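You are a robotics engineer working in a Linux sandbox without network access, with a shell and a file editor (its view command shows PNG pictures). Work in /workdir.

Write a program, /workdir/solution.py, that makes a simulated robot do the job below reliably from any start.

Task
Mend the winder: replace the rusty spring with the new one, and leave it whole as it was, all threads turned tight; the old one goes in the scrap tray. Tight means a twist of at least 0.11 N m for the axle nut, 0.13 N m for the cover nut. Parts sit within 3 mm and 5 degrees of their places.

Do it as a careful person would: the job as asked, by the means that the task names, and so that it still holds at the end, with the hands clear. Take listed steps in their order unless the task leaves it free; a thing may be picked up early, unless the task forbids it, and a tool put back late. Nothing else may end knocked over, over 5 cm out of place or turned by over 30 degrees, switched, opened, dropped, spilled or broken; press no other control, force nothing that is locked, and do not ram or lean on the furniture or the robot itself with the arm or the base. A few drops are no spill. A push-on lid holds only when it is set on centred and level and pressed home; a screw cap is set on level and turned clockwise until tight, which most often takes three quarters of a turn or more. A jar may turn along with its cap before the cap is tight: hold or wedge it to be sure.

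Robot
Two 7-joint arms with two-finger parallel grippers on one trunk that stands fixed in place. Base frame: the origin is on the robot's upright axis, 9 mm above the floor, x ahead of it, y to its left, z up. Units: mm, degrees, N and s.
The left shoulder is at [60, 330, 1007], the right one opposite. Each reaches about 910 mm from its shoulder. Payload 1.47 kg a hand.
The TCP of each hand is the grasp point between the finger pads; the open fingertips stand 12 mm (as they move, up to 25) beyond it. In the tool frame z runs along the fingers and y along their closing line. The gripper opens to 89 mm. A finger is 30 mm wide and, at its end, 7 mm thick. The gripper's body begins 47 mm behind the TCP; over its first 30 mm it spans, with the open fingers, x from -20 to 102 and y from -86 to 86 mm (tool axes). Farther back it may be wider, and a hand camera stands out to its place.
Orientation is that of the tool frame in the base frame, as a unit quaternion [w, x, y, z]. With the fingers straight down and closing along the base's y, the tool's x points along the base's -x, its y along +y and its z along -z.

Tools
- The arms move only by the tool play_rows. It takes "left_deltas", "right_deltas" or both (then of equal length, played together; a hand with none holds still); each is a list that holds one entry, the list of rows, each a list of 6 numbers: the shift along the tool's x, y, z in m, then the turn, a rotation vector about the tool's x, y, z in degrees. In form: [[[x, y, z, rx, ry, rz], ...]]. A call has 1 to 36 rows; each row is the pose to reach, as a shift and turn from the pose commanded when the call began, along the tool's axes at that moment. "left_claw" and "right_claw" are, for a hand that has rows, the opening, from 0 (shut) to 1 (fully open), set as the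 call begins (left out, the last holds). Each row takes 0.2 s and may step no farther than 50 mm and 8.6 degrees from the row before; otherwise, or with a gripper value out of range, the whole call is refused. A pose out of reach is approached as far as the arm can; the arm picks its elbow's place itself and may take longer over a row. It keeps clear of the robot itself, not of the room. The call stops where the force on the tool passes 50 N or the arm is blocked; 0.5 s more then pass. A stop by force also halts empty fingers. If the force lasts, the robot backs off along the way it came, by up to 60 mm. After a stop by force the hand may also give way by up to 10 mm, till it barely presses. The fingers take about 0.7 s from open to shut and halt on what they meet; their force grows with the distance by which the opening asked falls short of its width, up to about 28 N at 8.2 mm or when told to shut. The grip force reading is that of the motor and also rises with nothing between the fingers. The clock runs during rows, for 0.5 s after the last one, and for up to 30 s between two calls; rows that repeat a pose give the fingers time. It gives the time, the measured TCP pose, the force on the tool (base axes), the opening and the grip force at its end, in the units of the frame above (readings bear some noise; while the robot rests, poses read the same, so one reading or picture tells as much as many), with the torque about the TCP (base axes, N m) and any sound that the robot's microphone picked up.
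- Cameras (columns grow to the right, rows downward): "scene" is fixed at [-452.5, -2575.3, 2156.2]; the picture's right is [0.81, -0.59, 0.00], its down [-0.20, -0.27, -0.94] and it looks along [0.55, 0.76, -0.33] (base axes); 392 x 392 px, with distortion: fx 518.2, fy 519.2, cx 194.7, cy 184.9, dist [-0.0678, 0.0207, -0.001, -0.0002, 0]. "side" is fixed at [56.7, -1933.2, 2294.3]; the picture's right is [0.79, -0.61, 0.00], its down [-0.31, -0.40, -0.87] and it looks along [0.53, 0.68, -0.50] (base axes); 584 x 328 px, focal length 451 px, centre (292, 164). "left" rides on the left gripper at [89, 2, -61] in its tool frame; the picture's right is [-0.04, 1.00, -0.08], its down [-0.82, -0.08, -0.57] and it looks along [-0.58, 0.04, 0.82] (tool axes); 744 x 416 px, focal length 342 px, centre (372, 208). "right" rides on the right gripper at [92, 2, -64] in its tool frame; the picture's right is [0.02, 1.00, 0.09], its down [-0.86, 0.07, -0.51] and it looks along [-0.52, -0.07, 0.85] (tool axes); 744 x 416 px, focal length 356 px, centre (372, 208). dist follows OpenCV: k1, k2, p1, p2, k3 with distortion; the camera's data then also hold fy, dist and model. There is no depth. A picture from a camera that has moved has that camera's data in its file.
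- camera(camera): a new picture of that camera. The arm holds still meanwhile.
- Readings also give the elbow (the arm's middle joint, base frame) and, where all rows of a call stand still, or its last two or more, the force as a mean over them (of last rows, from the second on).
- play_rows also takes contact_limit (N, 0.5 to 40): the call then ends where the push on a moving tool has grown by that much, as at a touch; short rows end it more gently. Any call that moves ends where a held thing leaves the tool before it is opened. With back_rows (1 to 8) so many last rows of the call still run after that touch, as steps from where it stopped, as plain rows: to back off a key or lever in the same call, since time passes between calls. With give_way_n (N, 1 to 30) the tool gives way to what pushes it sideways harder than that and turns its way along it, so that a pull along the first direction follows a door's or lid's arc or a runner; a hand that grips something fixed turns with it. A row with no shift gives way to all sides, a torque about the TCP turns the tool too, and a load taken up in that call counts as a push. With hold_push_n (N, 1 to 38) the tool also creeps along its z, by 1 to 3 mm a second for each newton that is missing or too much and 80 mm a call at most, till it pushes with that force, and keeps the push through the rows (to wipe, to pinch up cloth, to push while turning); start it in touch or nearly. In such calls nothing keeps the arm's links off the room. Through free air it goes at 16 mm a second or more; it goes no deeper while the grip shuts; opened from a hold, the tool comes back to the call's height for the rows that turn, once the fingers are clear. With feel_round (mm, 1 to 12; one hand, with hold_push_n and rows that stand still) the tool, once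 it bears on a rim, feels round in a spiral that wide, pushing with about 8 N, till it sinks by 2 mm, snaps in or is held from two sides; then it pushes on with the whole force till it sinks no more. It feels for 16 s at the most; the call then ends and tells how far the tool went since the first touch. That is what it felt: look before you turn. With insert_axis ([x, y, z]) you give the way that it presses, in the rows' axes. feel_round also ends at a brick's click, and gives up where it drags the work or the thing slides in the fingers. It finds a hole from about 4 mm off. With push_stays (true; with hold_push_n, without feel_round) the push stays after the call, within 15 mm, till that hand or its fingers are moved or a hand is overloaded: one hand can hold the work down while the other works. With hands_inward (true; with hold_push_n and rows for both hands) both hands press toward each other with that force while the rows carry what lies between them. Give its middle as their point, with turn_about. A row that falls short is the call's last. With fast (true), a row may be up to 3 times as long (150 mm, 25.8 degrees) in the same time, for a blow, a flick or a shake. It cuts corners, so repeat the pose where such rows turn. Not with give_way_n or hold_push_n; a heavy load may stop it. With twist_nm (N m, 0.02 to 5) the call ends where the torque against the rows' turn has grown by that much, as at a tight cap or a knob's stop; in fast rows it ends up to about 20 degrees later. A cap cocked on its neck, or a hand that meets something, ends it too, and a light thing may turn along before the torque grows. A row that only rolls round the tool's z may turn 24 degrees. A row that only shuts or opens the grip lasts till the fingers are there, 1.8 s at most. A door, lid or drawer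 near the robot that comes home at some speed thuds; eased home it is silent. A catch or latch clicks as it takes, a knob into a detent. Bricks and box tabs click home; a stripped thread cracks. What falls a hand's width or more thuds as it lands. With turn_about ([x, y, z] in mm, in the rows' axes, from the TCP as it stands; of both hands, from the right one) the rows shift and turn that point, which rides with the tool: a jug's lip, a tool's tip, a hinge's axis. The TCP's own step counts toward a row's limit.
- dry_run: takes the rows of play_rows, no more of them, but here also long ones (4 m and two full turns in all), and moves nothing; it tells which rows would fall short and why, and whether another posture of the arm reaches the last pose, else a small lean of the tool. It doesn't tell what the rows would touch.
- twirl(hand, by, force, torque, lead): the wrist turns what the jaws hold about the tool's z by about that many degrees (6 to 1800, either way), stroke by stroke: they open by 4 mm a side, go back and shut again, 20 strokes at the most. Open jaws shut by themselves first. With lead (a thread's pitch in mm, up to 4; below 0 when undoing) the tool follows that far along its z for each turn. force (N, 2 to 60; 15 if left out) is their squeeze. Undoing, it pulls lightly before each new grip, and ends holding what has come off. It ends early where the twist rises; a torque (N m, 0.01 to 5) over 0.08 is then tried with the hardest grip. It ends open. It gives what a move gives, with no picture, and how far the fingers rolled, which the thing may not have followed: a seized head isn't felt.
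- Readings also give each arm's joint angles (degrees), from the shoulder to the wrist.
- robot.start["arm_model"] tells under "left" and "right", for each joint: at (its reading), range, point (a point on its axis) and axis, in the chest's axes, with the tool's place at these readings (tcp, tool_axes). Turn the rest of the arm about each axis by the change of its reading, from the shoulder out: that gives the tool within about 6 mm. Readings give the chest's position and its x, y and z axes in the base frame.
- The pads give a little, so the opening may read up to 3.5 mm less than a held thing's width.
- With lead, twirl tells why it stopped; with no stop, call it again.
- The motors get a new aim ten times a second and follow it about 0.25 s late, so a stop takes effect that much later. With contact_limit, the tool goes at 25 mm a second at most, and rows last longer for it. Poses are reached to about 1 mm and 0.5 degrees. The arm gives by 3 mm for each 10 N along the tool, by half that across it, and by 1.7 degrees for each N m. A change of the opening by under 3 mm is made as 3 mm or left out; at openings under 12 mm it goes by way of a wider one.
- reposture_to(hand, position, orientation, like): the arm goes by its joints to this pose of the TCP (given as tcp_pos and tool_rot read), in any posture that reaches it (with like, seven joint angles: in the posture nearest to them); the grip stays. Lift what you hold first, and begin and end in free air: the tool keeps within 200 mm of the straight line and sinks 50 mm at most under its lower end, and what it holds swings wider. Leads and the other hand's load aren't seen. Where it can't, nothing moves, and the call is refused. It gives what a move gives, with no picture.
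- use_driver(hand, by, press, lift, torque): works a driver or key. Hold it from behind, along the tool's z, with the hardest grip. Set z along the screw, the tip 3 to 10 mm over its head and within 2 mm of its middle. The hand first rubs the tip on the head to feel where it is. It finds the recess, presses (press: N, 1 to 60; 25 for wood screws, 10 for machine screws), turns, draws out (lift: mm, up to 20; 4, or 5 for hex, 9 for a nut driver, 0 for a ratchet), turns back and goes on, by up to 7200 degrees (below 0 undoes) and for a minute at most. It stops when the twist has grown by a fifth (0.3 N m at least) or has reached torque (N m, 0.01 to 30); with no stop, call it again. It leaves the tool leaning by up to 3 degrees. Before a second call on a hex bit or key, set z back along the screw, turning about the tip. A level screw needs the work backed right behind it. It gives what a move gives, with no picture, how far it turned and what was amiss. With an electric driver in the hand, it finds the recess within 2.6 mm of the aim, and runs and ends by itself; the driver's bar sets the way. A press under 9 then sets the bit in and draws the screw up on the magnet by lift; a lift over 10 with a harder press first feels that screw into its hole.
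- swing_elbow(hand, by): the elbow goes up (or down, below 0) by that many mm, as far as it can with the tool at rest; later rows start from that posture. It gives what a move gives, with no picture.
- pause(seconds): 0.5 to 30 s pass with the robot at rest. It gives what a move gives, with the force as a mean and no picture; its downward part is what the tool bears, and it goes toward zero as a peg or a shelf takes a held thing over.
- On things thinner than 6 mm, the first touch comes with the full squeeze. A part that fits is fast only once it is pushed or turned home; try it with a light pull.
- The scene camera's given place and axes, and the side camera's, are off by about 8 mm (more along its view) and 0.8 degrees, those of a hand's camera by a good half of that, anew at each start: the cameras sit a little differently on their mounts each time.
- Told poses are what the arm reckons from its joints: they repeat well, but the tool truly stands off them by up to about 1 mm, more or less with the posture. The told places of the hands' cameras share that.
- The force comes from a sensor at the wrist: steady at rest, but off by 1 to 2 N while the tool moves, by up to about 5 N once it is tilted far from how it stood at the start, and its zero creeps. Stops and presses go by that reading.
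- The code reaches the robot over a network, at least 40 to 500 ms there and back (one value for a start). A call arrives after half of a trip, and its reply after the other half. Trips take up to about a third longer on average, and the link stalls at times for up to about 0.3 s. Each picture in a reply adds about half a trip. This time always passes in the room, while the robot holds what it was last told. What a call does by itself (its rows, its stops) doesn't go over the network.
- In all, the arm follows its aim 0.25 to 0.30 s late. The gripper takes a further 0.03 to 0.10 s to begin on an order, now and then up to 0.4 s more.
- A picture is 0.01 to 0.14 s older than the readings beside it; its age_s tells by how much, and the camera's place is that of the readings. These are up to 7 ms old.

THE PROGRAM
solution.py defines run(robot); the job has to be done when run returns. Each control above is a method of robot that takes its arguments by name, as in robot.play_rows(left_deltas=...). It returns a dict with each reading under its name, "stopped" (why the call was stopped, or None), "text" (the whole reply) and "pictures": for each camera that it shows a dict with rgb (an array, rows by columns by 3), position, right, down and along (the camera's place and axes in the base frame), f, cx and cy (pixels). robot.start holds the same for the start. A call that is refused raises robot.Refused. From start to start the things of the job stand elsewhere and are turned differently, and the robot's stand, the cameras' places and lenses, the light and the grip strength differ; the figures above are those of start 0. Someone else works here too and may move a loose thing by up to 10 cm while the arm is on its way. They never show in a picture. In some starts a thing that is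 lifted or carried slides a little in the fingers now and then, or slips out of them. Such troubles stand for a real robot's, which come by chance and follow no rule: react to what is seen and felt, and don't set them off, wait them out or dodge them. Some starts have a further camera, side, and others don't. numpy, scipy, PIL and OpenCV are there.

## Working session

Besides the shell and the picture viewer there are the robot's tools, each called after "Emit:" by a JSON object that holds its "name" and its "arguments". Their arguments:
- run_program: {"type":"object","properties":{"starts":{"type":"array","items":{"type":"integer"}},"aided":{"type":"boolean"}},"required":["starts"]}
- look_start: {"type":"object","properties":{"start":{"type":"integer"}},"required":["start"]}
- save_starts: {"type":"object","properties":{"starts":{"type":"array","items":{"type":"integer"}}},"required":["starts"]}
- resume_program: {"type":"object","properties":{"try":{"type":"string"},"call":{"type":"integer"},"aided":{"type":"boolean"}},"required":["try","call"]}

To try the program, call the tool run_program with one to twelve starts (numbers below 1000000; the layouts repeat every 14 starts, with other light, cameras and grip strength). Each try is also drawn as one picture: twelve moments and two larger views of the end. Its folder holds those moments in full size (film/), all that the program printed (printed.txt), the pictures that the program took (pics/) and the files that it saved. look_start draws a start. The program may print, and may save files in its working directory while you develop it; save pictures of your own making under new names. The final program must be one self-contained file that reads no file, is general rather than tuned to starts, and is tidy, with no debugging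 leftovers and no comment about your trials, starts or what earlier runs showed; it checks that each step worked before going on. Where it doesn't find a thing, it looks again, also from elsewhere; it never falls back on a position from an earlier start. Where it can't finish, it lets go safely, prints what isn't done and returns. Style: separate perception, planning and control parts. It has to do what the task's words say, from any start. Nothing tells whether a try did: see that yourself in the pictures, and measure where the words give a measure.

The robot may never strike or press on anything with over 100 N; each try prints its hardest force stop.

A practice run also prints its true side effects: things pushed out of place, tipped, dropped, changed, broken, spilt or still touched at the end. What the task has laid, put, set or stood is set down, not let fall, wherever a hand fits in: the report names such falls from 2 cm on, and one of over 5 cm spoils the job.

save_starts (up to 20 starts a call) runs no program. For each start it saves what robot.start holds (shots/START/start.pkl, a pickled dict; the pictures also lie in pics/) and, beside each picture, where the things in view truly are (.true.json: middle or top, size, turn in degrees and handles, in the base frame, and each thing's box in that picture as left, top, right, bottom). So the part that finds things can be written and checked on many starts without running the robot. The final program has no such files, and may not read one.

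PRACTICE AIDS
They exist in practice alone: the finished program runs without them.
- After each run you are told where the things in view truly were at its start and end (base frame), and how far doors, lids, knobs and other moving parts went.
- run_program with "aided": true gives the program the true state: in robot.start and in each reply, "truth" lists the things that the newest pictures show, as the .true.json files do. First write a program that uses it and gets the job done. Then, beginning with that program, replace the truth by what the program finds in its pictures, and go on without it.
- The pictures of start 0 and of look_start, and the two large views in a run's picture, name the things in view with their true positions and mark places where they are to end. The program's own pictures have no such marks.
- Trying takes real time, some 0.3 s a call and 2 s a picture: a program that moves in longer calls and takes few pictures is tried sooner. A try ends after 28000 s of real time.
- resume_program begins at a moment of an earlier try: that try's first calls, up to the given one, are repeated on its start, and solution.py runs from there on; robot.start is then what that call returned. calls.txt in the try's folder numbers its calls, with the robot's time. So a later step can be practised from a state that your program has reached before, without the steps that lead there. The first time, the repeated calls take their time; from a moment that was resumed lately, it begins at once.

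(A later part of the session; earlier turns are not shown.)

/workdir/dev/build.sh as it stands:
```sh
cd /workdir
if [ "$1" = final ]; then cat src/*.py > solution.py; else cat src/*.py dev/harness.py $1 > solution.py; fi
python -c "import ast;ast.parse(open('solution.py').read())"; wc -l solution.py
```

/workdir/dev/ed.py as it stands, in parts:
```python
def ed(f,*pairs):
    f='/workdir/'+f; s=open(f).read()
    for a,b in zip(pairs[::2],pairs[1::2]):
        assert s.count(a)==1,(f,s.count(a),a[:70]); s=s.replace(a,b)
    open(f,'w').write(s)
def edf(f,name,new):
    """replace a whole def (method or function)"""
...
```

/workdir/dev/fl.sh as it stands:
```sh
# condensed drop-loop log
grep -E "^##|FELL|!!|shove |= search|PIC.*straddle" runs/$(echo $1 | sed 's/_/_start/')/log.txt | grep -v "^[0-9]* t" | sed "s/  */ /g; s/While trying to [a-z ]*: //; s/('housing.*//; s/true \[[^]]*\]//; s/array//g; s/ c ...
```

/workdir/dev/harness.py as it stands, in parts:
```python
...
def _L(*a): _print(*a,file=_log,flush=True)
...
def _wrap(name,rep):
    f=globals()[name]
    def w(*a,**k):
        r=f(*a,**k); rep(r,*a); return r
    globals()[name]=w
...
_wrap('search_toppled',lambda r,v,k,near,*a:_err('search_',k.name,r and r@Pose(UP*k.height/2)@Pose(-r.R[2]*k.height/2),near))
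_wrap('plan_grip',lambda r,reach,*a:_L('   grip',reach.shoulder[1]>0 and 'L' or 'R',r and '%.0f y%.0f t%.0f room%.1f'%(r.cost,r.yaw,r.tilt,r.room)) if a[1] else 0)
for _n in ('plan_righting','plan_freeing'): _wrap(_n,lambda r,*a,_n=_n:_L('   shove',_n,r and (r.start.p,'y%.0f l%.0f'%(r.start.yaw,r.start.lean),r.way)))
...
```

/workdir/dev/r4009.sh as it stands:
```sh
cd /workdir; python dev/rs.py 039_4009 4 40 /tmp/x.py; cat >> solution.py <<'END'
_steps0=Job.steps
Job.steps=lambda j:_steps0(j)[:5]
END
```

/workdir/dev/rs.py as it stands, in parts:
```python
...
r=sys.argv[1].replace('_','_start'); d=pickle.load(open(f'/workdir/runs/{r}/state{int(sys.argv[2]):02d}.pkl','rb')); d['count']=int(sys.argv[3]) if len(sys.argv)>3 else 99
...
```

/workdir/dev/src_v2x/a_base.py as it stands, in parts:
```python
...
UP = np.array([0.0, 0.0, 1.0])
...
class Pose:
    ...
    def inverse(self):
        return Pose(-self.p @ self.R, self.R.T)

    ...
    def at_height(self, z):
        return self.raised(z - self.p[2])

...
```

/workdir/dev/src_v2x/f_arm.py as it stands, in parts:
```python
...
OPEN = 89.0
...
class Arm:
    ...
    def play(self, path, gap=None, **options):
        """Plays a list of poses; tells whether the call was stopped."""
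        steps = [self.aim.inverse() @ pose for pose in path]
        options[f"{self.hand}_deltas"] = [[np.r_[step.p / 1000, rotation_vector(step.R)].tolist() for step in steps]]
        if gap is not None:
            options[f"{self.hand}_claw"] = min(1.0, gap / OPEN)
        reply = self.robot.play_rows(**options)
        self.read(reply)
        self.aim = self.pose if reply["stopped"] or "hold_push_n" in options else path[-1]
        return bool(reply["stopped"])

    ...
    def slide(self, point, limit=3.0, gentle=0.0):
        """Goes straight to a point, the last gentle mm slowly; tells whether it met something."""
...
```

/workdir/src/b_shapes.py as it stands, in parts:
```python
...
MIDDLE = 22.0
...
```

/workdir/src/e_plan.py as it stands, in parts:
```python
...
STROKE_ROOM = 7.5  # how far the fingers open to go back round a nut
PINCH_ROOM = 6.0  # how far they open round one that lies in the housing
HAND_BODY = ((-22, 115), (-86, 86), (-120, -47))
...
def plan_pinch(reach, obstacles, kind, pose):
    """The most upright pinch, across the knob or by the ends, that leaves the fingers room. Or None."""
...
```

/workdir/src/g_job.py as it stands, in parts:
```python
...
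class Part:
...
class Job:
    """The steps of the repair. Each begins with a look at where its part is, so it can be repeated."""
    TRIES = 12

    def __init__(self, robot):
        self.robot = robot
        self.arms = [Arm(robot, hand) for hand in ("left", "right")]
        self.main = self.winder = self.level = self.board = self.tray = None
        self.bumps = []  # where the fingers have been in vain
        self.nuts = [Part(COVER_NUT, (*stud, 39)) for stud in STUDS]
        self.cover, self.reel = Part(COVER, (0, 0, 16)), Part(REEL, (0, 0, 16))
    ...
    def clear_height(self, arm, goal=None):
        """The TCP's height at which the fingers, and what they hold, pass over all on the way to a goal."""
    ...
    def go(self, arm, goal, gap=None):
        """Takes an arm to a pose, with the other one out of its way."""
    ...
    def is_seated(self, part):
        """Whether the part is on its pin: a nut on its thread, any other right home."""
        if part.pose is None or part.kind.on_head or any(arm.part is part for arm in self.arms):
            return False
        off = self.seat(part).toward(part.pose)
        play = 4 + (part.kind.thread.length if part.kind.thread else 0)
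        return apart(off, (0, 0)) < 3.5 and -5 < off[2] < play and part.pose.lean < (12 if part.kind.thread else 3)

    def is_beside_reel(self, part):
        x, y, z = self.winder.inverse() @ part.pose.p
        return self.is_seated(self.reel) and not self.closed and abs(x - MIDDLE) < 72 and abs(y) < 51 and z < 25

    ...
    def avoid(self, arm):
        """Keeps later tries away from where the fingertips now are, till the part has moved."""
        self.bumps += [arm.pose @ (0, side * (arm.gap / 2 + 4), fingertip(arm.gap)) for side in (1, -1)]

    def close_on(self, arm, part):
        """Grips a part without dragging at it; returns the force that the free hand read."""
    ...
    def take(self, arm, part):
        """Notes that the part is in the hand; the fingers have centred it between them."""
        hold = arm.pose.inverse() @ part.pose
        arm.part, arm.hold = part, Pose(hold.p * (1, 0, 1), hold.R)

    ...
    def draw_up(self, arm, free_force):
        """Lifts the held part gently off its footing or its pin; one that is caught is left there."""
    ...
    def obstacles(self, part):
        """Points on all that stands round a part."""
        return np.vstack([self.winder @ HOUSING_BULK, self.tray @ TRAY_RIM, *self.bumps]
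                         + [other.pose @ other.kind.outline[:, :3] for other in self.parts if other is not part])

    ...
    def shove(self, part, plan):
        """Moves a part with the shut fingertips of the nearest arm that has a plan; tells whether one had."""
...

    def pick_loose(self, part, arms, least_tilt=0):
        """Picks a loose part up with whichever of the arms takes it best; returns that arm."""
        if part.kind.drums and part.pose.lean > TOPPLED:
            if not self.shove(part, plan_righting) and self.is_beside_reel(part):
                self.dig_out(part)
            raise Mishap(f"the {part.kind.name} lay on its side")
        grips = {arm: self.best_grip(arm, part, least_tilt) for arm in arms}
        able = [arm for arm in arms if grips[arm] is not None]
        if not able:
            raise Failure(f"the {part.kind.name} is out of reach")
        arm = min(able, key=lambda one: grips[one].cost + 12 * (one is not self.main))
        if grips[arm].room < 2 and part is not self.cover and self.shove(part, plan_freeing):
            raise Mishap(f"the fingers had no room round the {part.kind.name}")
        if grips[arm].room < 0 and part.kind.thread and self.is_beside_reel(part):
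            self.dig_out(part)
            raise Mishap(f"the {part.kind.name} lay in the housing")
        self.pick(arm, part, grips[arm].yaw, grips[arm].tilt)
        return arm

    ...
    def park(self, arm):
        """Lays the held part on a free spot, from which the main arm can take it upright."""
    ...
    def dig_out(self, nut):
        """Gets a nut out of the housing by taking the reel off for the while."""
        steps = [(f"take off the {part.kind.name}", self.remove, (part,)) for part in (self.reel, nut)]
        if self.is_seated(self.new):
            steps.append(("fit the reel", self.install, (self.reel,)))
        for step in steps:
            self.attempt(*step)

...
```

View /workdir/view/a.png

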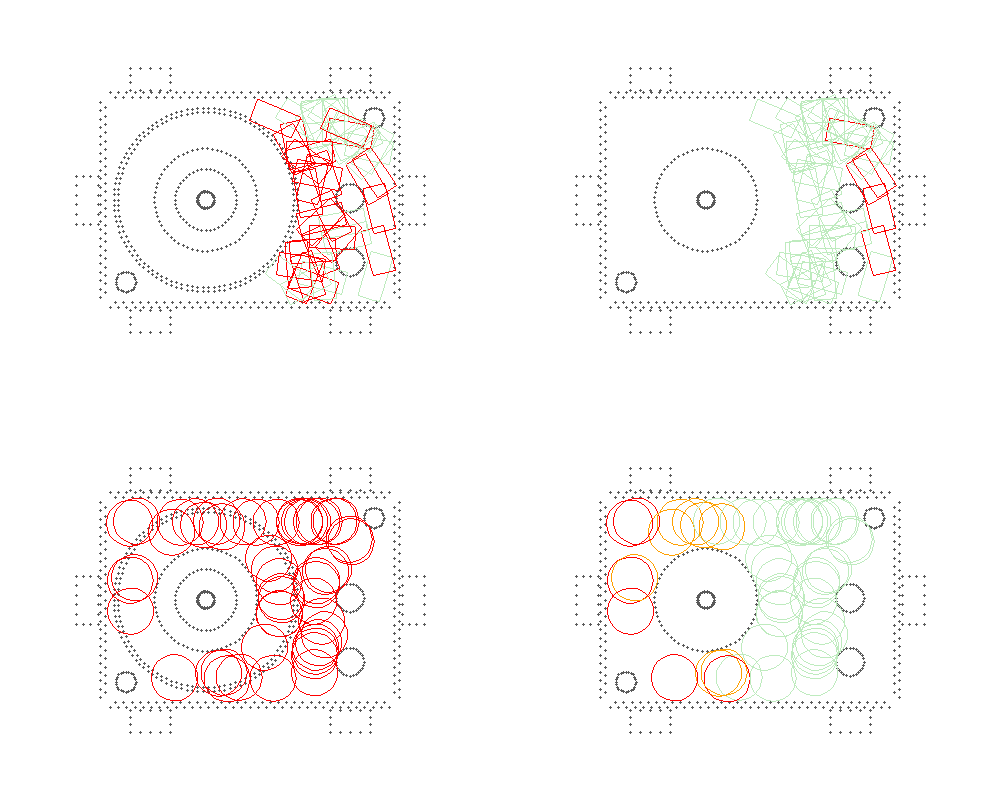

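```bash
cd /workdir && python - <<'EOF'
import sys; sys.path.insert(0,'dev')
from ed import *
ed('src/f_arm.py','min(1.0, gap / OPEN)','min(1.0, max(0.0, gap / OPEN))')
ed('src/e_plan.py','# how far they open round one that lies in the housing','# how far they open round a nut that lies on its side')
edf('src/g_job.py','is_beside_reel','''
    def is_over_housing(self, part, margin=0.0):
        x, y, _ = self.winder.inverse() @ part.pose @ (UP * part.kind.height / 2)
        return abs(x - MIDDLE) < 72 + margin and abs(y) < 51 + margin

    def is_beside_reel(self, part):
        return (self.is_seated(self.reel) and not self.closed
                and self.is_over_housing(part) and part.pose.p[2] < self.level + 25)
''')
ed('src/g_job.py','''    def pick_loose(self''','''    def lift_out(self, nut):
        """Takes a nut that lies on its side to a free spot; tells whether there was room to try."""
        arm = self.main
        pinch = plan_pinch(arm.reach, self.obstacles(nut), nut.kind, nut.pose)
        if pinch is None:
            return False
        above = pinch.tool.at_height(max(self.clear_height(arm), pinch.tool.p[2] + 25))
        self.go(arm, above, pinch.kind.width + PINCH_ROOM)
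        met = arm.slide(pinch.tool.p, gentle=9)
        self.avoid(arm)
        if not met:
            lying = Part(pinch.kind, nut.seat, pinch.pose)
            free_force = self.close_on(arm, lying)
            self.take(arm, lying)
            self.draw_up(arm, free_force)
            self.park(arm)
            nut.pose, self.bumps = lying.pose, []
        return True

    def help_up(self, nut):
        """Takes the next step toward standing a lying nut up; that is done best away from the winder."""
        if self.is_over_housing(nut, 25) and self.lift_out(nut):
            return
        if self.is_beside_reel(nut):
            self.dig_out(nut)
        else:
            self.shove(nut, plan_righting)

    def pick_loose(self''','''            if not self.shove(part, plan_righting) and self.is_beside_reel(part):
                self.dig_out(part)
''','''            self.help_up(part)
''','TRIES = 12','TRIES = 16')
ed('dev/harness.py',"_wrap('plan_grip'","_wrap('plan_pinch',lambda r,*a:_L('   shove pinch',r and 'w%.0f tips%.0f y%.0f l%.0f'%(r.kind.width,r.kind.tips,r.tool.yaw,r.tool.lean)))\n_wrap('plan_grip'")
EOF
sh dev/build.sh final; python dev/lint.py; sh dev/r4009.sh
```

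```text
1990 solution.py
2102 solution.py
try 039_start4009 call 128
```

Emit:
{"name": "resume_program", "arguments": {"try": "038_start4009", "call": 162, "aided": true}}

```text
start 4009: the program ran to its end; ended at 470 s after 54 calls; force stops 0; side effects: none; picture: runs/048_start4009/film.png
truly, at the start (base frame, mm): new spring middle [610.0, 52.0, 757.0], turned 119.0 degrees; winder cover middle [730.0, 124.0, 788.0], turned -86.0 degrees; cover nut middle [685.0, 183.0, 796.0], turned -86.0 degrees; cover nut middle [775.0, 65.0, 797.0], turned -151.0 degrees; winder scrap top [750.0, -109.0, 755.0], turned 134.0 degrees; winder work board middle [690.0, 121.0, 748.0], turned -86.0 degrees; winder housing middle [730.0, 124.0, 776.0], turned -86.0 degrees; scrap tray middle [750.0, -109.0, 763.0], turned 134.0 degrees
truly, at the end (base frame, mm): new spring middle [610.0, 52.0, 757.0], turned 119.0 degrees; strap reel middle [600.0, 146.0, 764.0], turned -86.0 degrees; guide roller middle [704.0, 71.0, 767.0], turned -86.0 degrees; guide roller middle [736.0, 74.0, 767.0], turned -87.0 degrees; winder cover middle [731.0, 300.0, 772.0], turned -86.0 degrees; axle nut middle [672.0, -2.0, 756.0], turned 44.0 degrees; cover nut middle [610.0, 335.0, 757.0], turned -19.0 degrees; cover nut middle [585.0, -13.0, 757.0], turned 105.0 degrees; rusty spring middle [728.0, 145.0, 761.0], turned -86.0 degrees; winder scrap top [750.0, -109.0, 755.0], turned 134.0 degrees; winder work board middle [690.0, 121.0, 748.0], turned -86.0 degrees; winder housing middle [730.0, 124.0, 776.0], turned -86.0 degrees; scrap tray middle [750.0, -109.0, 763.0], turned 134.0 degrees
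[t470 c182] The winder is mended and the rusty spring is in the scrap tray.
```

```bash
cd /workdir && sh dev/fl.sh 048_4009 1500
```

```text
## 4 take off the axle nut call 128 ;(none x6)  = search_ axle nut [705. 88.1 759.1] y100.0 l90.0  y19 tilt 90 ERR [-1. -0.9 -1.4] ; shove pinch None ;
## 5 take off the reel call 134 ;138 PIC v005 str ;
## 6 take off the axle nut call 148 ;(none x6)  = search_ axle nut [706.9 89.2 760.1] y112.0 l90.0  y19 tilt 90 ERR [0.9 0.2 -0.4] ; shove pinch w23 tips13 y112 l0 ;!! the axle nut lay on its side. ;(none x6)  = search_ axle nut [666.3 13.9 756.1] y114.0 l90.0  y21 tilt 90 ERR [0.3 -0.1 -0.4] ; shove plan_righting (([651.3, 39.9, 792.6]), 'y30 l0', ([21. , -36.4, 0. ])) ;!! the axle nut lay on its side. ; = search axle nut [672.4 -1.4 749.4] y114.0 l0.0  y44 tilt 0 ERR [0.4 0.6 -1.1] ;!! the axle nut lay on its side. ; = search axle nut [672.2 -1.8 748.8] y114.0 l0.0  y44 tilt 0 ERR [0.2 0.2 -1.7] ;!! The winder is mended and the rusty spring is in the scrap tray. ;
```

```bash
cd /workdir && ls && ls src dev && wc -l src/*.py && cat dev/build.sh && cat dev/loop.sh && cat dev/slip.sh && cat dev/fl.sh
```

```text
dev
pics
runs
shots
solution.py
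src
start0
view
dev:
al.py
build.sh
core0.py
cov.py
dl.sh
draw.py
draw2.py
e1.py
e2.py
e3.py
e4.py
e5.py
e6.py
e7.py
ed.py
endpics.py
eps.py
errs.py
fl.sh
harness.py
held.py
kin.py
kn.py
learn_finger.py
lg.py
lib.py
lint.py
loop.py
loop.sh
off.py
parks.py
pr.py
r4009.sh
rs.py
show.py
slip.py
slip.sh
solution_v1.py
solution_v2.py
src_v2x
sv.py
t_kin.py
t_kin2.py
tg.py
tl.py
tq.py
truths.py
ts.py
w2.py
w3.py

src:
a_base.py
b_shapes.py
c_view.py
d_find.py
e_plan.py
f_arm.py
g_job.py
  111 src/a_base.py
  174 src/b_shapes.py
  197 src/c_view.py
  340 src/d_find.py
  288 src/e_plan.py
  156 src/f_arm.py
  724 src/g_job.py
 1990 total
cd /workdir
if [ "$1" = final ]; then cat src/*.py > solution.py; else cat src/*.py dev/harness.py $1 > solution.py; fi
python -c "import ast;ast.parse(open('solution.py').read())"; wc -l solution.py
cd /workdir; sed "s/=COUNTS/=$1/" dev/loop.py > /tmp/loop.py; sh dev/build.sh /tmp/loop.py
# usage: slip.sh run_start step count seed ndrops prob
cd /workdir; sed "s/SEED/$4/;s/COUNT/$5/;s/PROB/$6/" dev/slip.py > /tmp/slip.py
if [ "$1" = all ]; then sh dev/build.sh /tmp/slip.py; else python dev/rs.py $1 $2 $3 /tmp/slip.py; fi
# condensed drop-loop log
grep -E "^##|FELL|!!|shove |= search|PIC.*straddle" runs/$(echo $1 | sed 's/_/_start/')/log.txt | grep -v "^[0-9]* t" | sed "s/  */ /g; s/While trying to [a-z ]*: //; s/('housing.*//; s/true \[[^]]*\]//; s/array//g; s/ cpu.*//; s/straddle.*/str/; s/ t [0-9.]*$//; s/\[ /[/g" | awk '{ if ($0 ~ /search.*None/) n++; else { if(n) printf "(none x%d) ", n; n=0; if ($0 ~ /^##/) printf "\n"; printf "%s ;", $0 } }' | cut -c1-${2:-420}
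```

```bash
cd /workdir && cat src/g_job.py
```

```text
@dataclass(eq=False)
class Part:
    kind: Kind
    seat: tuple  # the place of its foot in the winder's frame
    pose: Pose = None  # where it was last seen or left
    astray: bool = False  # whether it may have fallen or tipped since
    hidden_at: Pose = None  # where it could not be seen from close by


class Job:
    """The steps of the repair. Each begins with a look at where its part is, so it can be repeated."""
    TRIES = 16

    def __init__(self, robot):
        self.robot = robot
        self.arms = [Arm(robot, hand) for hand in ("left", "right")]
        self.main = self.winder = self.level = self.board = self.tray = None
        self.bumps = []  # where the fingers have been in vain
        self.nuts = [Part(COVER_NUT, (*stud, 39)) for stud in STUDS]
        self.cover, self.reel = Part(COVER, (0, 0, 16)), Part(REEL, (0, 0, 16))
        self.old, self.new = Part(RUSTY_SPRING, (0, 0, 4)), Part(NEW_SPRING, (0, 0, 4))
        self.stack = [*self.nuts, self.cover, Part(AXLE_NUT, (0, 0, 42)), self.reel]
        self.parts = [*self.stack, self.old, self.new]

    # ---- the order of the work

    def steps(self):
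        return [("find the winder", self.survey, ()),
                *[(f"take off the {part.kind.name}", self.remove, (part,)) for part in [*self.stack, self.old]],
                ("lay the rusty spring in the scrap tray", self.scrap, (self.old,)),
                *[(f"fit the {part.kind.name}", self.install, (part,)) for part in [self.new, *self.stack[::-1]]],
                ("see that the rusty spring is still in the tray", self.scrap, (self.old,))]

    def mend(self):
        """Does the job; returns the names of the steps that are not done."""
        steps = self.steps()
        try:
            while steps:
                self.attempt(*steps[0])
                del steps[0]
        except (Failure, self.robot.Refused) as failure:
            print(f"Stopping: {failure}.")
        finally:
            for arm in self.arms:
                self.withdraw(arm)
        return [name for name, _, _ in steps]

    def attempt(self, name, step, parts):
        for _ in range(self.TRIES):
            try:
                return step(*parts)
            except (Mishap, self.robot.Refused) as mishap:
                print(f"While trying to {name}: {mishap}.")
                for arm in self.arms:
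                    self.free_hand(arm)
                for part in parts:
                    part.astray = True
        raise Failure(f"could not {name}")

    def free_hand(self, arm):
        """After a mishap: lays down what the hand still carries, or lets go of what stands."""
        for tries_left in (2, 1, 0):
            with contextlib.suppress(Mishap, self.robot.Refused):
                if arm.part is not None and tries_left:
                    self.park(arm)
                elif arm.part is not None:
                    arm.slide(arm.aim.at_height(self.level).p)
                    self.release(arm, arm.pose @ arm.hold)
        arm.part = None
        if self.winder is not None and arm.aim.p[2] < self.clear_height(arm) - 1:
            arm.grip(arm.gap + 2 * FINGER_ROOM)
            arm.slide(arm.aim.at_height(self.clear_height(arm)).p, limit=10)

    def withdraw(self, arm):
        try:
            self.free_hand(arm)
            self.rest(arm)
        except (Mishap, self.robot.Refused) as mishap:
            print(f"The {arm.hand} arm did not get back to rest: {mishap}.")

    # ---- getting about

    def clear_height(self, arm, goal=None):
        """The TCP's height at which the fingers, and what they hold, pass over all on the way to a goal."""
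        hanging, radius = 32.0, 60.0
        if arm.part is not None:
            hanging = arm.aim.p[2] - arm.part.kind.solid(arm.aim @ arm.hold)[:, 2].min()
            radius = max(arm.part.kind.radius, arm.part.kind.width / 2 + 15)
        tall = [(self.winder @ (MIDDLE, 0, 0), 95), (self.cover.pose.p, 35)]
        if goal is not None and all(beside(point, arm.aim.p, goal.p) > radius + size for point, size in tall):
            return self.level + REEL.height + hanging + 6
        return self.level + (WINDER_HEIGHT if self.closed else 53) + hanging + 2

    def rest(self, arm):
        goal = arm.reach.rest()
        if np.linalg.norm(arm.aim.p - goal.p) > 20:
            arm.travel(goal, 0 if self.winder is None else self.clear_height(arm) + 40, OPEN)

    def untwist(self, arm):
        arm.move(arm.aim.at_height(arm.reach.rest().p[2] - 60))
        arm.unfold()

    def go(self, arm, goal, gap=None):
        """Takes an arm to a pose, with the other one out of its way."""
        for other in self.arms:
            if other is not arm:
                self.rest(other)
        if arm.twisted and arm.part is None:
            self.untwist(arm)
        arm.travel(goal, 0 if self.winder is None else self.clear_height(arm, goal), gap)

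    def view_of(self, point, distance=230, arm=None, **how):
        """A picture from above a point, or None where no arm gets there."""
        nearest = min(self.arms, key=lambda one: apart(point, one.reach.shoulder) - 110 * (one is self.main))
        arm = arm or nearest
        goal = arm.reach.viewpoint(arm.lens, point, distance, **how)
        if goal is None:
            return None
        self.go(arm, goal, OPEN)
        view = arm.look()
        if self.board is not None:
            self.board.update(view)
        return view

    # ---- finding things

    def survey(self):
        """Finds the winder, and learns how the cameras sit and where the board is free."""
        for arm in self.arms:
            arm.unfold()
        for arm in self.arms:
            for goal in arm.reach.lookouts():
                if arm.mount is None:
                    self.go(arm, goal, OPEN)
                    arm.mount = mount_from_fingers(arm.look())
        cover = self.first_sight_of_cover()
        arm = self.main = min(self.arms, key=lambda one: apart(cover.p, one.reach.shoulder))
        middle = cover @ (MIDDLE, 0, 23)
        views = [self.view_of(middle, 215, arm, aside=aside, least_tilt=tilt)
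                 for aside, tilt in ((-45, 10), (45, 10), (10, 30))]
        if None in views:
            raise Failure("the winder is out of reach")
        mount, sighting = mount_from_cover(views, np.zeros(6) if arm.mount is None else arm.mount, cover)
        if sighting.support < 0.6:
            raise Mishap("the views of the winder don't agree")
        arm.mount, self.winder = mount, sighting.pose.raised(-16)
        self.level = self.winder.p[2]
        for part in [*self.stack, self.old]:
            part.pose = self.seat(part)
        self.board = BoardMap(views[-1], self.winder.p.copy())
        for side in (-140, 140):
            view = self.view_of(self.winder.p + (-70, side, 0), 340, arm)
            view = view.without(COVER.solid(self.cover.pose, 5))
            self.new.pose = self.new.pose or spot(view, NEW_SPRING, self.winder.p, 360)
            self.tray = self.tray or spot_tray(view, self.level)
        self.find_tray()
        if self.new.pose is None:
            self.find(self.new)
        else:
            self.new.pose = self.new.pose.at_height(self.level)

    def first_sight_of_cover(self):
        for arm in self.arms:
            for goal in arm.reach.lookouts():
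                self.go(arm, goal, OPEN)
                cover = spot_cover(arm.look().without_fingers())
                if cover is not None:
                    return cover
        raise Failure("the winder is nowhere to be seen")

    def search_points(self, last):
        """Where to look for a thing: where it was, round there, and then all over the bench."""
        points = [self.winder.p + (x, y, 0) for y in (-300, -190, -80, 30, 140, 250) for x in (40, -40, -120)]
        if last is None:
            return points
        shifts = ((0, 0, 0), (0, 75, 0), (-60, 0, 0), (0, -75, 0), (60, 0, 0))
        last = last.at_height(min(last.p[2], self.level + 25)).p
        return [last + shift for shift in shifts] + sorted(points, key=lambda point: apart(point, last))

    def seat(self, part):
        return self.winder @ Pose(part.seat)

    def is_seated(self, part):
        """Whether the part is on its pin: a nut on its thread, any other right home."""
        if part.pose is None or part.kind.on_head or any(arm.part is part for arm in self.arms):
            return False
        off = self.seat(part).toward(part.pose)
        play = 4 + (part.kind.thread.length if part.kind.thread else 0)
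        return apart(off, (0, 0)) < 3.5 and -5 < off[2] < play and part.pose.lean < (12 if part.kind.thread else 3)

    def is_over_housing(self, part, margin=0.0):
        x, y, _ = self.winder.inverse() @ part.pose @ (UP * part.kind.height / 2)
        return abs(x - MIDDLE) < 72 + margin and abs(y) < 51 + margin

    def is_beside_reel(self, part):
        return (self.is_seated(self.reel) and not self.closed
                and self.is_over_housing(part) and part.pose.p[2] < self.level + 25)

    @property
    def closed(self):
        return self.is_seated(self.cover)

    def find(self, part):
        """Looks for a part till it is found, and notes where it is."""
        others = [other.pose @ (UP * other.kind.face[2]) for other in self.parts if other is not part and other.pose
                  and (other in self.nuts or other is self.cover or not self.is_seated(other))]
        views, yaw = [], (part.pose or self.winder).yaw
        for point in self.search_points(part.pose):
            view = self.view_of(point)
            if view is None:
                continue
            if part.pose is not None and not part.astray:
                pose = spot(view, part.kind, part.pose.p, 8, others)
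                part.astray = pose is None
                if pose is not None:
                    part.pose = pose.at_height(part.pose.p[2])
                    return
            views = sorted([*views, view], key=lambda one: apart(one.camera.p, view.camera.p))
            for kind, pose in search_all_ways(views, part.kind, Pose.level((*point[:2], self.level), yaw), others):
                if pose is not None:
                    part.kind = kind
                    self.note(part, pose, view)
                    return
        raise Failure(f"the {part.kind.name} is nowhere to be seen")

    def note(self, part, pose, view):
        """Notes a part's new pose; one whose middle is as low as it can be stands level."""
        if part is not self.cover and apart(pose.p, self.seat(part).p) < 25:
            with contextlib.suppress(Mishap):
                self.check_winder(view.without(part.kind.solid(pose)))
        sunk = self.level - part.kind.solid(pose, 0)[:, 2].min()
        pose = pose.raised(sunk if 0 < sunk < 8 else 0)
        seat, half = self.seat(part), UP * part.kind.height / 2
        if part.pose is not None and apart(part.pose @ half, pose @ half) > 6:
            self.bumps = []
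        upright = Pose.level(pose @ half - half, pose.yaw)
        z = seat.p[2] if apart(upright.p, seat.p) < 3.5 else self.level
        stands = abs(upright.p[2] - z) < 2.2 and pose.lean < TOPPLED
        part.pose, part.astray = upright.at_height(z) if stands else pose, False

    def find_tray(self):
        for point in self.search_points(self.tray):
            view = self.view_of(point, 260)
            tray = None if view is None else spot_tray(view, self.level)
            if tray is not None:
                self.tray = tray
                return view
        raise Failure("the scrap tray is nowhere to be seen")

    def check_winder(self, view):
        """Measures the winder anew, as it has some play between its chocks."""
        if not self.closed and self.is_seated(self.reel):
            view = view.without(REEL.solid(self.seat(self.reel)))
        pose = measure_winder(view, self.winder.at_height(self.level), self.closed)
        if pose is None:
            raise Mishap("the winder is not where it was")
        seated = [part for part in self.parts if self.is_seated(part)]
        self.winder = pose
        for part in seated:
            part.pose = self.seat(part)

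    def check_hold(self, arm):
        """Sees how the part lies in the hand; returns the view, with the part masked out."""
        kind = arm.part.kind
        view = arm.look()
        held = measure_held(view, kind, view.tool @ arm.hold)
        if held is None:
            raise Mishap(f"the {kind.name} is not as it was gripped")
        arm.hold = view.tool.inverse() @ held
        return view.without(kind.solid(held))

    # ---- picking up and laying down

    def straddle(self, arm, part, yaw, tilt):
        """Brings the open fingers round a part, with a last look from just above it."""
        kind = part.kind
        above = max(kind.height - kind.tips + 20, self.level + 48 - part.pose.p[2] - kind.tips)
        above += 0.5 * min(part.pose.lean, 30)
        self.go(arm, grasp_askew(kind, part.pose, yaw, tilt).raised(above), kind.width + 2 * FINGER_ROOM)
        view = arm.look()
        if self.is_seated(part):
            self.check_winder(view)
        elif is_overturned(view, kind, part.pose):
            part.kind = OVERTURNED[kind]
            raise Mishap(f"the {kind.name} lies the other way up")
        else:
            pose = measure(view, kind, part.pose)
            if pose is None and (part.hidden_at is None or apart(part.hidden_at.p, part.pose.p) > 3):
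                part.hidden_at = part.pose
                raise Mishap(f"the {kind.name} is not to be seen where it was")
            part.pose, part.hidden_at = pose or part.pose, None
        goal = grasp_askew(kind, part.pose, yaw, tilt)
        closing = goal.R[:, 1]
        arm.move(goal.shifted((UP - closing * closing[2]) * (above - 8)))
        arm.slide(goal.p, gentle=2)
        if arm.pose.p[2] > goal.p[2] + 4:
            self.avoid(arm)
            raise Mishap(f"a finger met something beside the {kind.name}")

    def avoid(self, arm):
        """Keeps later tries away from where the fingertips now are, till the part has moved."""
        self.bumps += [arm.pose @ (0, side * (arm.gap / 2 + 4), fingertip(arm.gap)) for side in (1, -1)]

    def close_on(self, arm, part):
        """Grips a part without dragging at it; returns the force that the free hand read."""
        arm.grip(None)
        free_force = arm.force
        arm.grip(part.kind.width - 15)
        if not arm.holds(part.kind):
            raise Mishap(f"the fingers missed the {part.kind.name}")
        arm.relieve(free_force)
        return free_force

    def take(self, arm, part):
        """Notes that the part is in the hand; the fingers have centred it between them."""
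        hold = arm.pose.inverse() @ part.pose
        arm.part, arm.hold = part, Pose(hold.p * (1, 0, 1), hold.R)

    def pick(self, arm, part, yaw, tilt):
        self.straddle(arm, part, yaw, tilt)
        free_force = self.close_on(arm, part)
< truncated lines 322-416 >
...           self.help_up(part)
            raise Mishap(f"the {part.kind.name} lay on its side")
        grips = {arm: self.best_grip(arm, part, least_tilt) for arm in arms}
        able = [arm for arm in arms if grips[arm] is not None]
        if not able:
            raise Failure(f"the {part.kind.name} is out of reach")
        arm = min(able, key=lambda one: grips[one].cost + 12 * (one is not self.main))
        if grips[arm].room < 2 and part is not self.cover and self.shove(part, plan_freeing):
            raise Mishap(f"the fingers had no room round the {part.kind.name}")
        if grips[arm].room < 0 and part.kind.thread and self.is_beside_reel(part):
            self.dig_out(part)
            raise Mishap(f"the {part.kind.name} lay in the housing")
        self.pick(arm, part, grips[arm].yaw, grips[arm].tilt)
        return arm

    def fetch(self, arm, part, tilt):
        """Gets a loose part into a hand with this tilt, by way of a free spot if need be."""
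        grip = self.best_grip(arm, part, tilt)
        if grip is None or grip.tilt != tilt or grip.cost > tilt + 40 or part.pose.lean > 1:
            self.park(self.pick_loose(part, self.arms))
            self.find(part)
        self.pick_loose(part, [arm], tilt)

    def carry_pose(self, arm, foot, yaw=None):
        return carrying(arm.aim, arm.aim @ arm.hold, foot, yaw)

    def lay_down(self, arm, foot, yaw):
        """Stands the held part on a point and lets go once it is borne."""
        goal = self.carry_pose(arm, foot, yaw)
        self.go(arm, goal.at_height(self.clear_height(arm, goal)))
        touched = arm.slide(goal.raised(-5).p, limit=2.5, gentle=9)
        held = arm.pose @ arm.hold
        self.board.bare &= ~self.board.under(arm.part.kind.solid(held))
        if not touched or arm.pose.p[2] > goal.p[2] + 9:
            raise Mishap(f"the {arm.part.kind.name} found no footing")
        self.release(arm, Pose.level(held.p, held.yaw).at_height(foot[2]))

    def release(self, arm, pose):
        part, arm.part = arm.part, None
        part.pose = pose
        arm.grip(part.kind.width + 2 * FINGER_ROOM)
        arm.move(arm.aim.at_height(self.clear_height(arm)))

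    def free_cells(self, part):
        """Maps of where the board is free for a part: as last seen, and as far as all else is known."""
        taken = self.board.under(self.winder @ HOUSING_BULK, self.tray @ TRAY,
                                 *[other.kind.solid(other.pose) for other in self.parts if other is not part])
        return self.board.bare & ~taken, self.board.wood & ~taken

    def park(self, arm):
        """Lays the held part on a free spot, from which the main arm can take it upright."""
        part = arm.part
        later = [other.kind for other in [*self.stack, self.old] if other is not part and self.is_seated(other)]
        toward = self.tray.p if part is self.old else arm.aim.p
        possible = arm.reach.covers(part.kind, self.board.points, arm.aim.lean if arm.aim.lean > 8 else 0)
        handy = possible & self.main.reach.covers(part.kind, self.board.points, 0)
        for free, reachable in itertools.product(self.free_cells(part), (handy, possible)):
            foot = plan_spot(self.board, free, reachable, part.kind, later, (arm.aim @ arm.hold).yaw, toward)
            if foot is not None:
                self.lay_down(arm, foot, arm.reach.bearing(foot) if arm.aim.lean > 8 else arm.aim.yaw)
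                return
        raise Mishap(f"there is no room for the {part.kind.name}")

    def tumble(self, nut):
        """Takes a nut that stands on its head and lays it on its side, from where it can be tipped upright."""
        arm = self.main
        self.fetch(arm, nut, 0)
        goal = plan_tumble(self.board, self.free_cells(nut)[1], arm.reach, self.obstacles(nut), nut.kind, arm.hold)
        if goal is None:
            raise Mishap(f"there is no room to turn the {nut.kind.name} over")
        self.go(arm, Pose(goal.p, tool_axes(goal.yaw, 0)).raised(95))
        arm.move(goal.raised(95))
        arm.slide(goal.raised(-4).p, gentle=8)
        nut.kind, nut.pose, arm.part = OVERTURNED[nut.kind], arm.pose @ arm.hold, None
        arm.grip(nut.kind.width + 2 * FINGER_ROOM)
        self.untwist(arm)

    def dig_out(self, nut):
        """Gets a nut out of the housing by taking the reel off for the while."""
        steps = [(f"take off the {part.kind.name}", self.remove, (part,)) for part in (self.reel, nut)]
        if self.is_seated(self.new):
            steps.append(("fit the reel", self.install, (self.reel,)))
        for step in steps:
            self.attempt(*step)

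    # ---- taking apart

    def remove(self, part):
        self.find(part)
        if not self.is_seated(part):
            if (part.pose.p[2] == self.level and apart(part.pose.p, self.tray.p) > 60
                    and apart(part.pose.p, self.winder @ (MIDDLE, 0, 0)) > 95):
                return
            arm = self.pick_loose(part, self.arms)
        elif part.kind.thread:
            arm = self.unscrew(part)
        else:
            arm = self.main
            self.pick(arm, part, self.square_yaw, self.seat_tilt(part))
        self.park(arm)

    def stroke(self, nut):
        stroke = plan_stroke(self.main.reach, nut.kind, self.seat(nut).p)
        if stroke is None:
            raise Failure(f"the {nut.kind.name} is out of reach")
        return stroke

    def seat_tilt(self, part):
        """The tilt with which the main arm holds a part at its seat."""
        if part.kind.thread:
            return self.stroke(part).tilt
        tilt = self.main.reach.least_tilt(part.kind, self.seat(part).p, self.square_yaw)
        if tilt is None:
            raise Failure("the winder is out of reach")
        return tilt

    def unscrew(self, nut):
        """Turns a nut off its thread, stroke by stroke, and lifts it clear."""
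        arm, kind, thread, stroke = self.main, nut.kind, nut.kind.thread, self.stroke(nut)
        self.straddle(arm, nut, stroke.middle, stroke.tilt)
        pivot, height = arm.aim.inverse() @ nut.pose.p, arm.aim.p[2]
        for count in range(1, math.ceil((thread.turns + 3) * 360 / stroke.angle)):
            axis = arm.aim @ pivot
            arm.swing(axis, stroke.low - arm.aim.yaw, height - arm.aim.p[2], gap=kind.width + 2 * FINGER_ROOM)
            if count * stroke.angle / 360 < thread.turns + 0.3:
                arm.swing(axis, stroke.angle, thread.lead(stroke.angle), gap=0)
            elif self.draw_off(arm, nut, axis, stroke):
                arm.swing(axis, stroke.middle - arm.aim.yaw, 8, pace=12)
                return arm
            if not arm.holds(kind):
                break
        arm.swing(axis, stroke.middle - arm.aim.yaw, gap=kind.width + 2 * FINGER_ROOM)
        raise Mishap(f"the {kind.name} does not come off")

    def draw_off(self, arm, nut, axis, stroke):
        """Makes a stroke that ends with a light pull; tells whether the nut came away.

        A nut that jams at the start of its thread is turned in a little, which frees it for the next stroke.
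        """
        thread, loose = nut.kind.thread, nut.kind.width + 2 * FINGER_ROOM
        height = arm.aim.p[2] + thread.length
        arm.swing(axis, stroke.angle - 50, thread.lead(stroke.angle - 50), gap=0, twist_nm=JAM_TORQUE)
        arm.grip(loose)
        arm.move(arm.aim.at_height(height))
        free_force = self.close_on(arm, nut)
        nut.pose = self.seat(nut).raised(thread.length)
        self.take(arm, nut)
        for angle, rise in ((20, 0.5), (10, 1.2), (10, 1.8), (10, 3)):
            jammed = arm.swing(axis, angle, rise, pace=8, twist_nm=JAM_TORQUE)
            if jammed or arm.force[2] < free_force[2] - 1.6:
                break
        else:
            return True
        arm.part = None
        arm.move(arm.aim.at_height(height))
        if jammed:
            arm.swing(axis, stroke.middle - arm.aim.yaw, gap=loose)
            arm.grip(0)
            arm.swing(axis, -30)
        return False

    # ---- the old spring

    def scrap(self, spring):
        """Lays the rusty spring in the tray."""
        if self.is_in_tray(spring):
            return
        self.find(spring)
        arm = min(self.arms, key=lambda one: apart(self.tray.p, one.reach.shoulder))
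        tilt = arm.reach.least_tilt(spring.kind, self.tray.p, self.tray_yaw(arm))
        if tilt is None:
            raise Failure("the scrap tray is out of reach")
        self.fetch(arm, spring, tilt)
        self.go(arm, self.carry_pose(arm, self.tray.p + UP * 36, self.tray_yaw(arm)))
        if not shows_tray(self.check_hold(arm), self.tray):
            raise Mishap("the tray is no longer where it was")
        self.lay_down(arm, self.tray @ (0, 0, TRAY_FLOOR), self.tray_yaw(arm))
        if not self.is_in_tray(spring):
            raise Mishap("the rusty spring is not to be seen in the tray")

    def is_in_tray(self, spring):
        view = self.find_tray().without_fingers()
        marks = round_marks(view, spring.kind, self.tray @ (0, 0, TRAY_FLOOR), 28)
        return any(score > 0.45 for score, _ in marks)

    def tray_yaw(self, arm):
        bearing = arm.reach.bearing(self.tray.p)
        return bearing + wrapped(self.tray.yaw - bearing, 90)

    # ---- building up

    def install(self, part):
        self.find(part)
        if part.kind.on_head:
            self.tumble(part)
            raise Mishap(f"the {part.kind.name} stood on its head")
        if not self.is_seated(part):
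            self.fetch(self.main, part, self.seat_tilt(part))
            self.put_on(part)
        elif part.kind.thread:
            stroke = self.stroke(part)
            self.straddle(self.main, part, stroke.middle, stroke.tilt)
            self.screw(part, 0)
        self.check_home(part)

    def check_home(self, part):
        seat = self.seat(part)
        aside = math.copysign(110, (self.winder @ (MIDDLE, 0, 0))[1] - seat.p[1])
        view = self.view_of(seat.p + (-20, aside, 0), 220, self.main) or self.view_of(self.winder.p, 260, self.main)
        self.check_winder(view)
        rise = measure_rise(view, part.kind, self.seat(part))
        if rise is None or rise > 2.5:
            raise Mishap(f"the {part.kind.name} is not home")

    def over_seat(self, arm, height):
        """The tool's pose that holds its part so high over that part's seat."""
        part, seat = arm.part, self.seat(arm.part)
        if part is self.cover:
            return seat.raised(height) @ arm.hold.inverse()
        yaw = self.stroke(part).middle if part.kind.thread else self.square_yaw
        return self.carry_pose(arm, seat.p + UP * height, yaw)

    def put_on(self, part):
        """Lowers the held part over its pin: a nut to the start of its thread, others right home."""
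        arm, kind = self.main, part.kind
        self.go(arm, self.over_seat(arm, max(kind.entry + 10, 57 - part.seat[2])))
        view = self.check_hold(arm)
        if part is not self.cover:
            self.check_winder(view)
        for height in (5, 3):
            arm.move(self.over_seat(arm, kind.entry + height))
        bottom, free_force = self.over_seat(arm, kind.thread.length if kind.thread else 0).p[2], arm.force
        for feel in (4, 4, 5) if kind.thread else (0, 3, 4, 5):
            if kind.thread or self.lower(arm, bottom) > 2.5:
                arm.press(feel)
            if arm.pose.p[2] < bottom + (1.5 if kind.thread else 2.5):
                break
        else:
            self.draw_up(arm, free_force)
            raise Mishap(f"the {kind.name} does not go on")
        part.pose, arm.part = self.seat(part), None
        arm.stand_off(kind.width + 22)
        if kind.thread:
            self.screw(part, kind.thread.turns - 0.5)
        else:
            arm.move(arm.aim.at_height(self.clear_height(arm)))

    @staticmethod
    def lower(arm, bottom):
        """Goes down till the held part is borne; returns how far the tool then is above the height bottom."""
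        arm.slide(arm.aim.at_height(bottom - 3).p, gentle=6)
        return arm.pose.p[2] - bottom

    def screw(self, nut, free_turns):
        """Turns a nut, which the fingers are round, down and tight; briskly for the first free_turns."""
        arm, kind, thread, stroke = self.main, nut.kind, nut.kind.thread, self.stroke(nut)
        axis, loose = self.seat(nut).p, kind.width + STROKE_ROOM
        arm.move(grasp(kind, axis, stroke.middle, stroke.tilt))
        turned, tight, margins = 0.0, False, list(TORQUE_MARGINS)
        while not tight and margins and turned < (thread.turns + 3) * 360:
            brisk = turned + stroke.angle < free_turns * 360
            angle = stroke.angle if brisk else min(stroke.angle, 240)
            lead = thread.lead(angle)
            start = grasp(kind, axis + UP * lead, stroke.high, stroke.tilt)
            arm.swing(axis, stroke.high - arm.aim.yaw, start.p[2] - arm.aim.p[2], gap=loose)
            stopped = arm.swing(axis, -angle, -lead, gap=0, pace=22 if brisk else 7, twist_nm=0.1)
            turned += stroke.high - arm.aim.yaw + 10 * stopped
            if not arm.holds(kind):
                break
            loaded = arm.twist(axis)
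            arm.grip(loose)
            if stopped or loaded - arm.twist(axis) > 0.08:
                twist = self.tighten(arm, nut, stroke, thread.tight + margins[0])
                tight = twist >= thread.tight + margins[0]
                margins = margins[1:] if twist > 0.08 else margins
        arm.grip(loose)
        arm.swing(axis, stroke.middle - arm.aim.yaw)
        if not tight:
            raise Mishap(f"the {kind.name} does not come tight")

    def tighten(self, arm, nut, stroke, torque):
        """Takes a fresh grip and turns on in small steps, up to a torque; returns the most that the nut bore.

        Pads that slip on the nut's corners take hold again on its flats.
        """
        axis, half = self.seat(nut).p, min(27.0, stroke.angle / 2)
        yaws, free_twists = stroke.middle + np.array([-half, 0, half]), []
        for yaw in yaws:  # the sensor's zero changes with the hand's pose
            arm.swing(axis, yaw - arm.aim.yaw)
            arm.move(grasp(nut.kind, axis, yaw, stroke.tilt))
            free_twists.append(arm.twist(axis))
        free_force = self.close_on(arm, nut)
        most, first_gap = 0.0, arm.gap
        for count in range(int(2 * half / 3)):
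            arm.play([arm.aim.swung(-3, axis)] * 3)
            most = max(most, arm.twist(axis) - np.interp(arm.aim.yaw, yaws, free_twists))
            turns_freely = count >= 4 and most < 0.05 and abs(arm.gap - first_gap) < 0.5
            if most >= torque or turns_freely:
                break
            arm.relieve(free_force, 3)
        return most


def run(robot):
    left_undone = Job(robot).mend()
    if left_undone:
        print("Not done: " + "; ".join(left_undone) + ".")
    else:
        print("The winder is mended and the rusty spring is in the scrap tray.")
```

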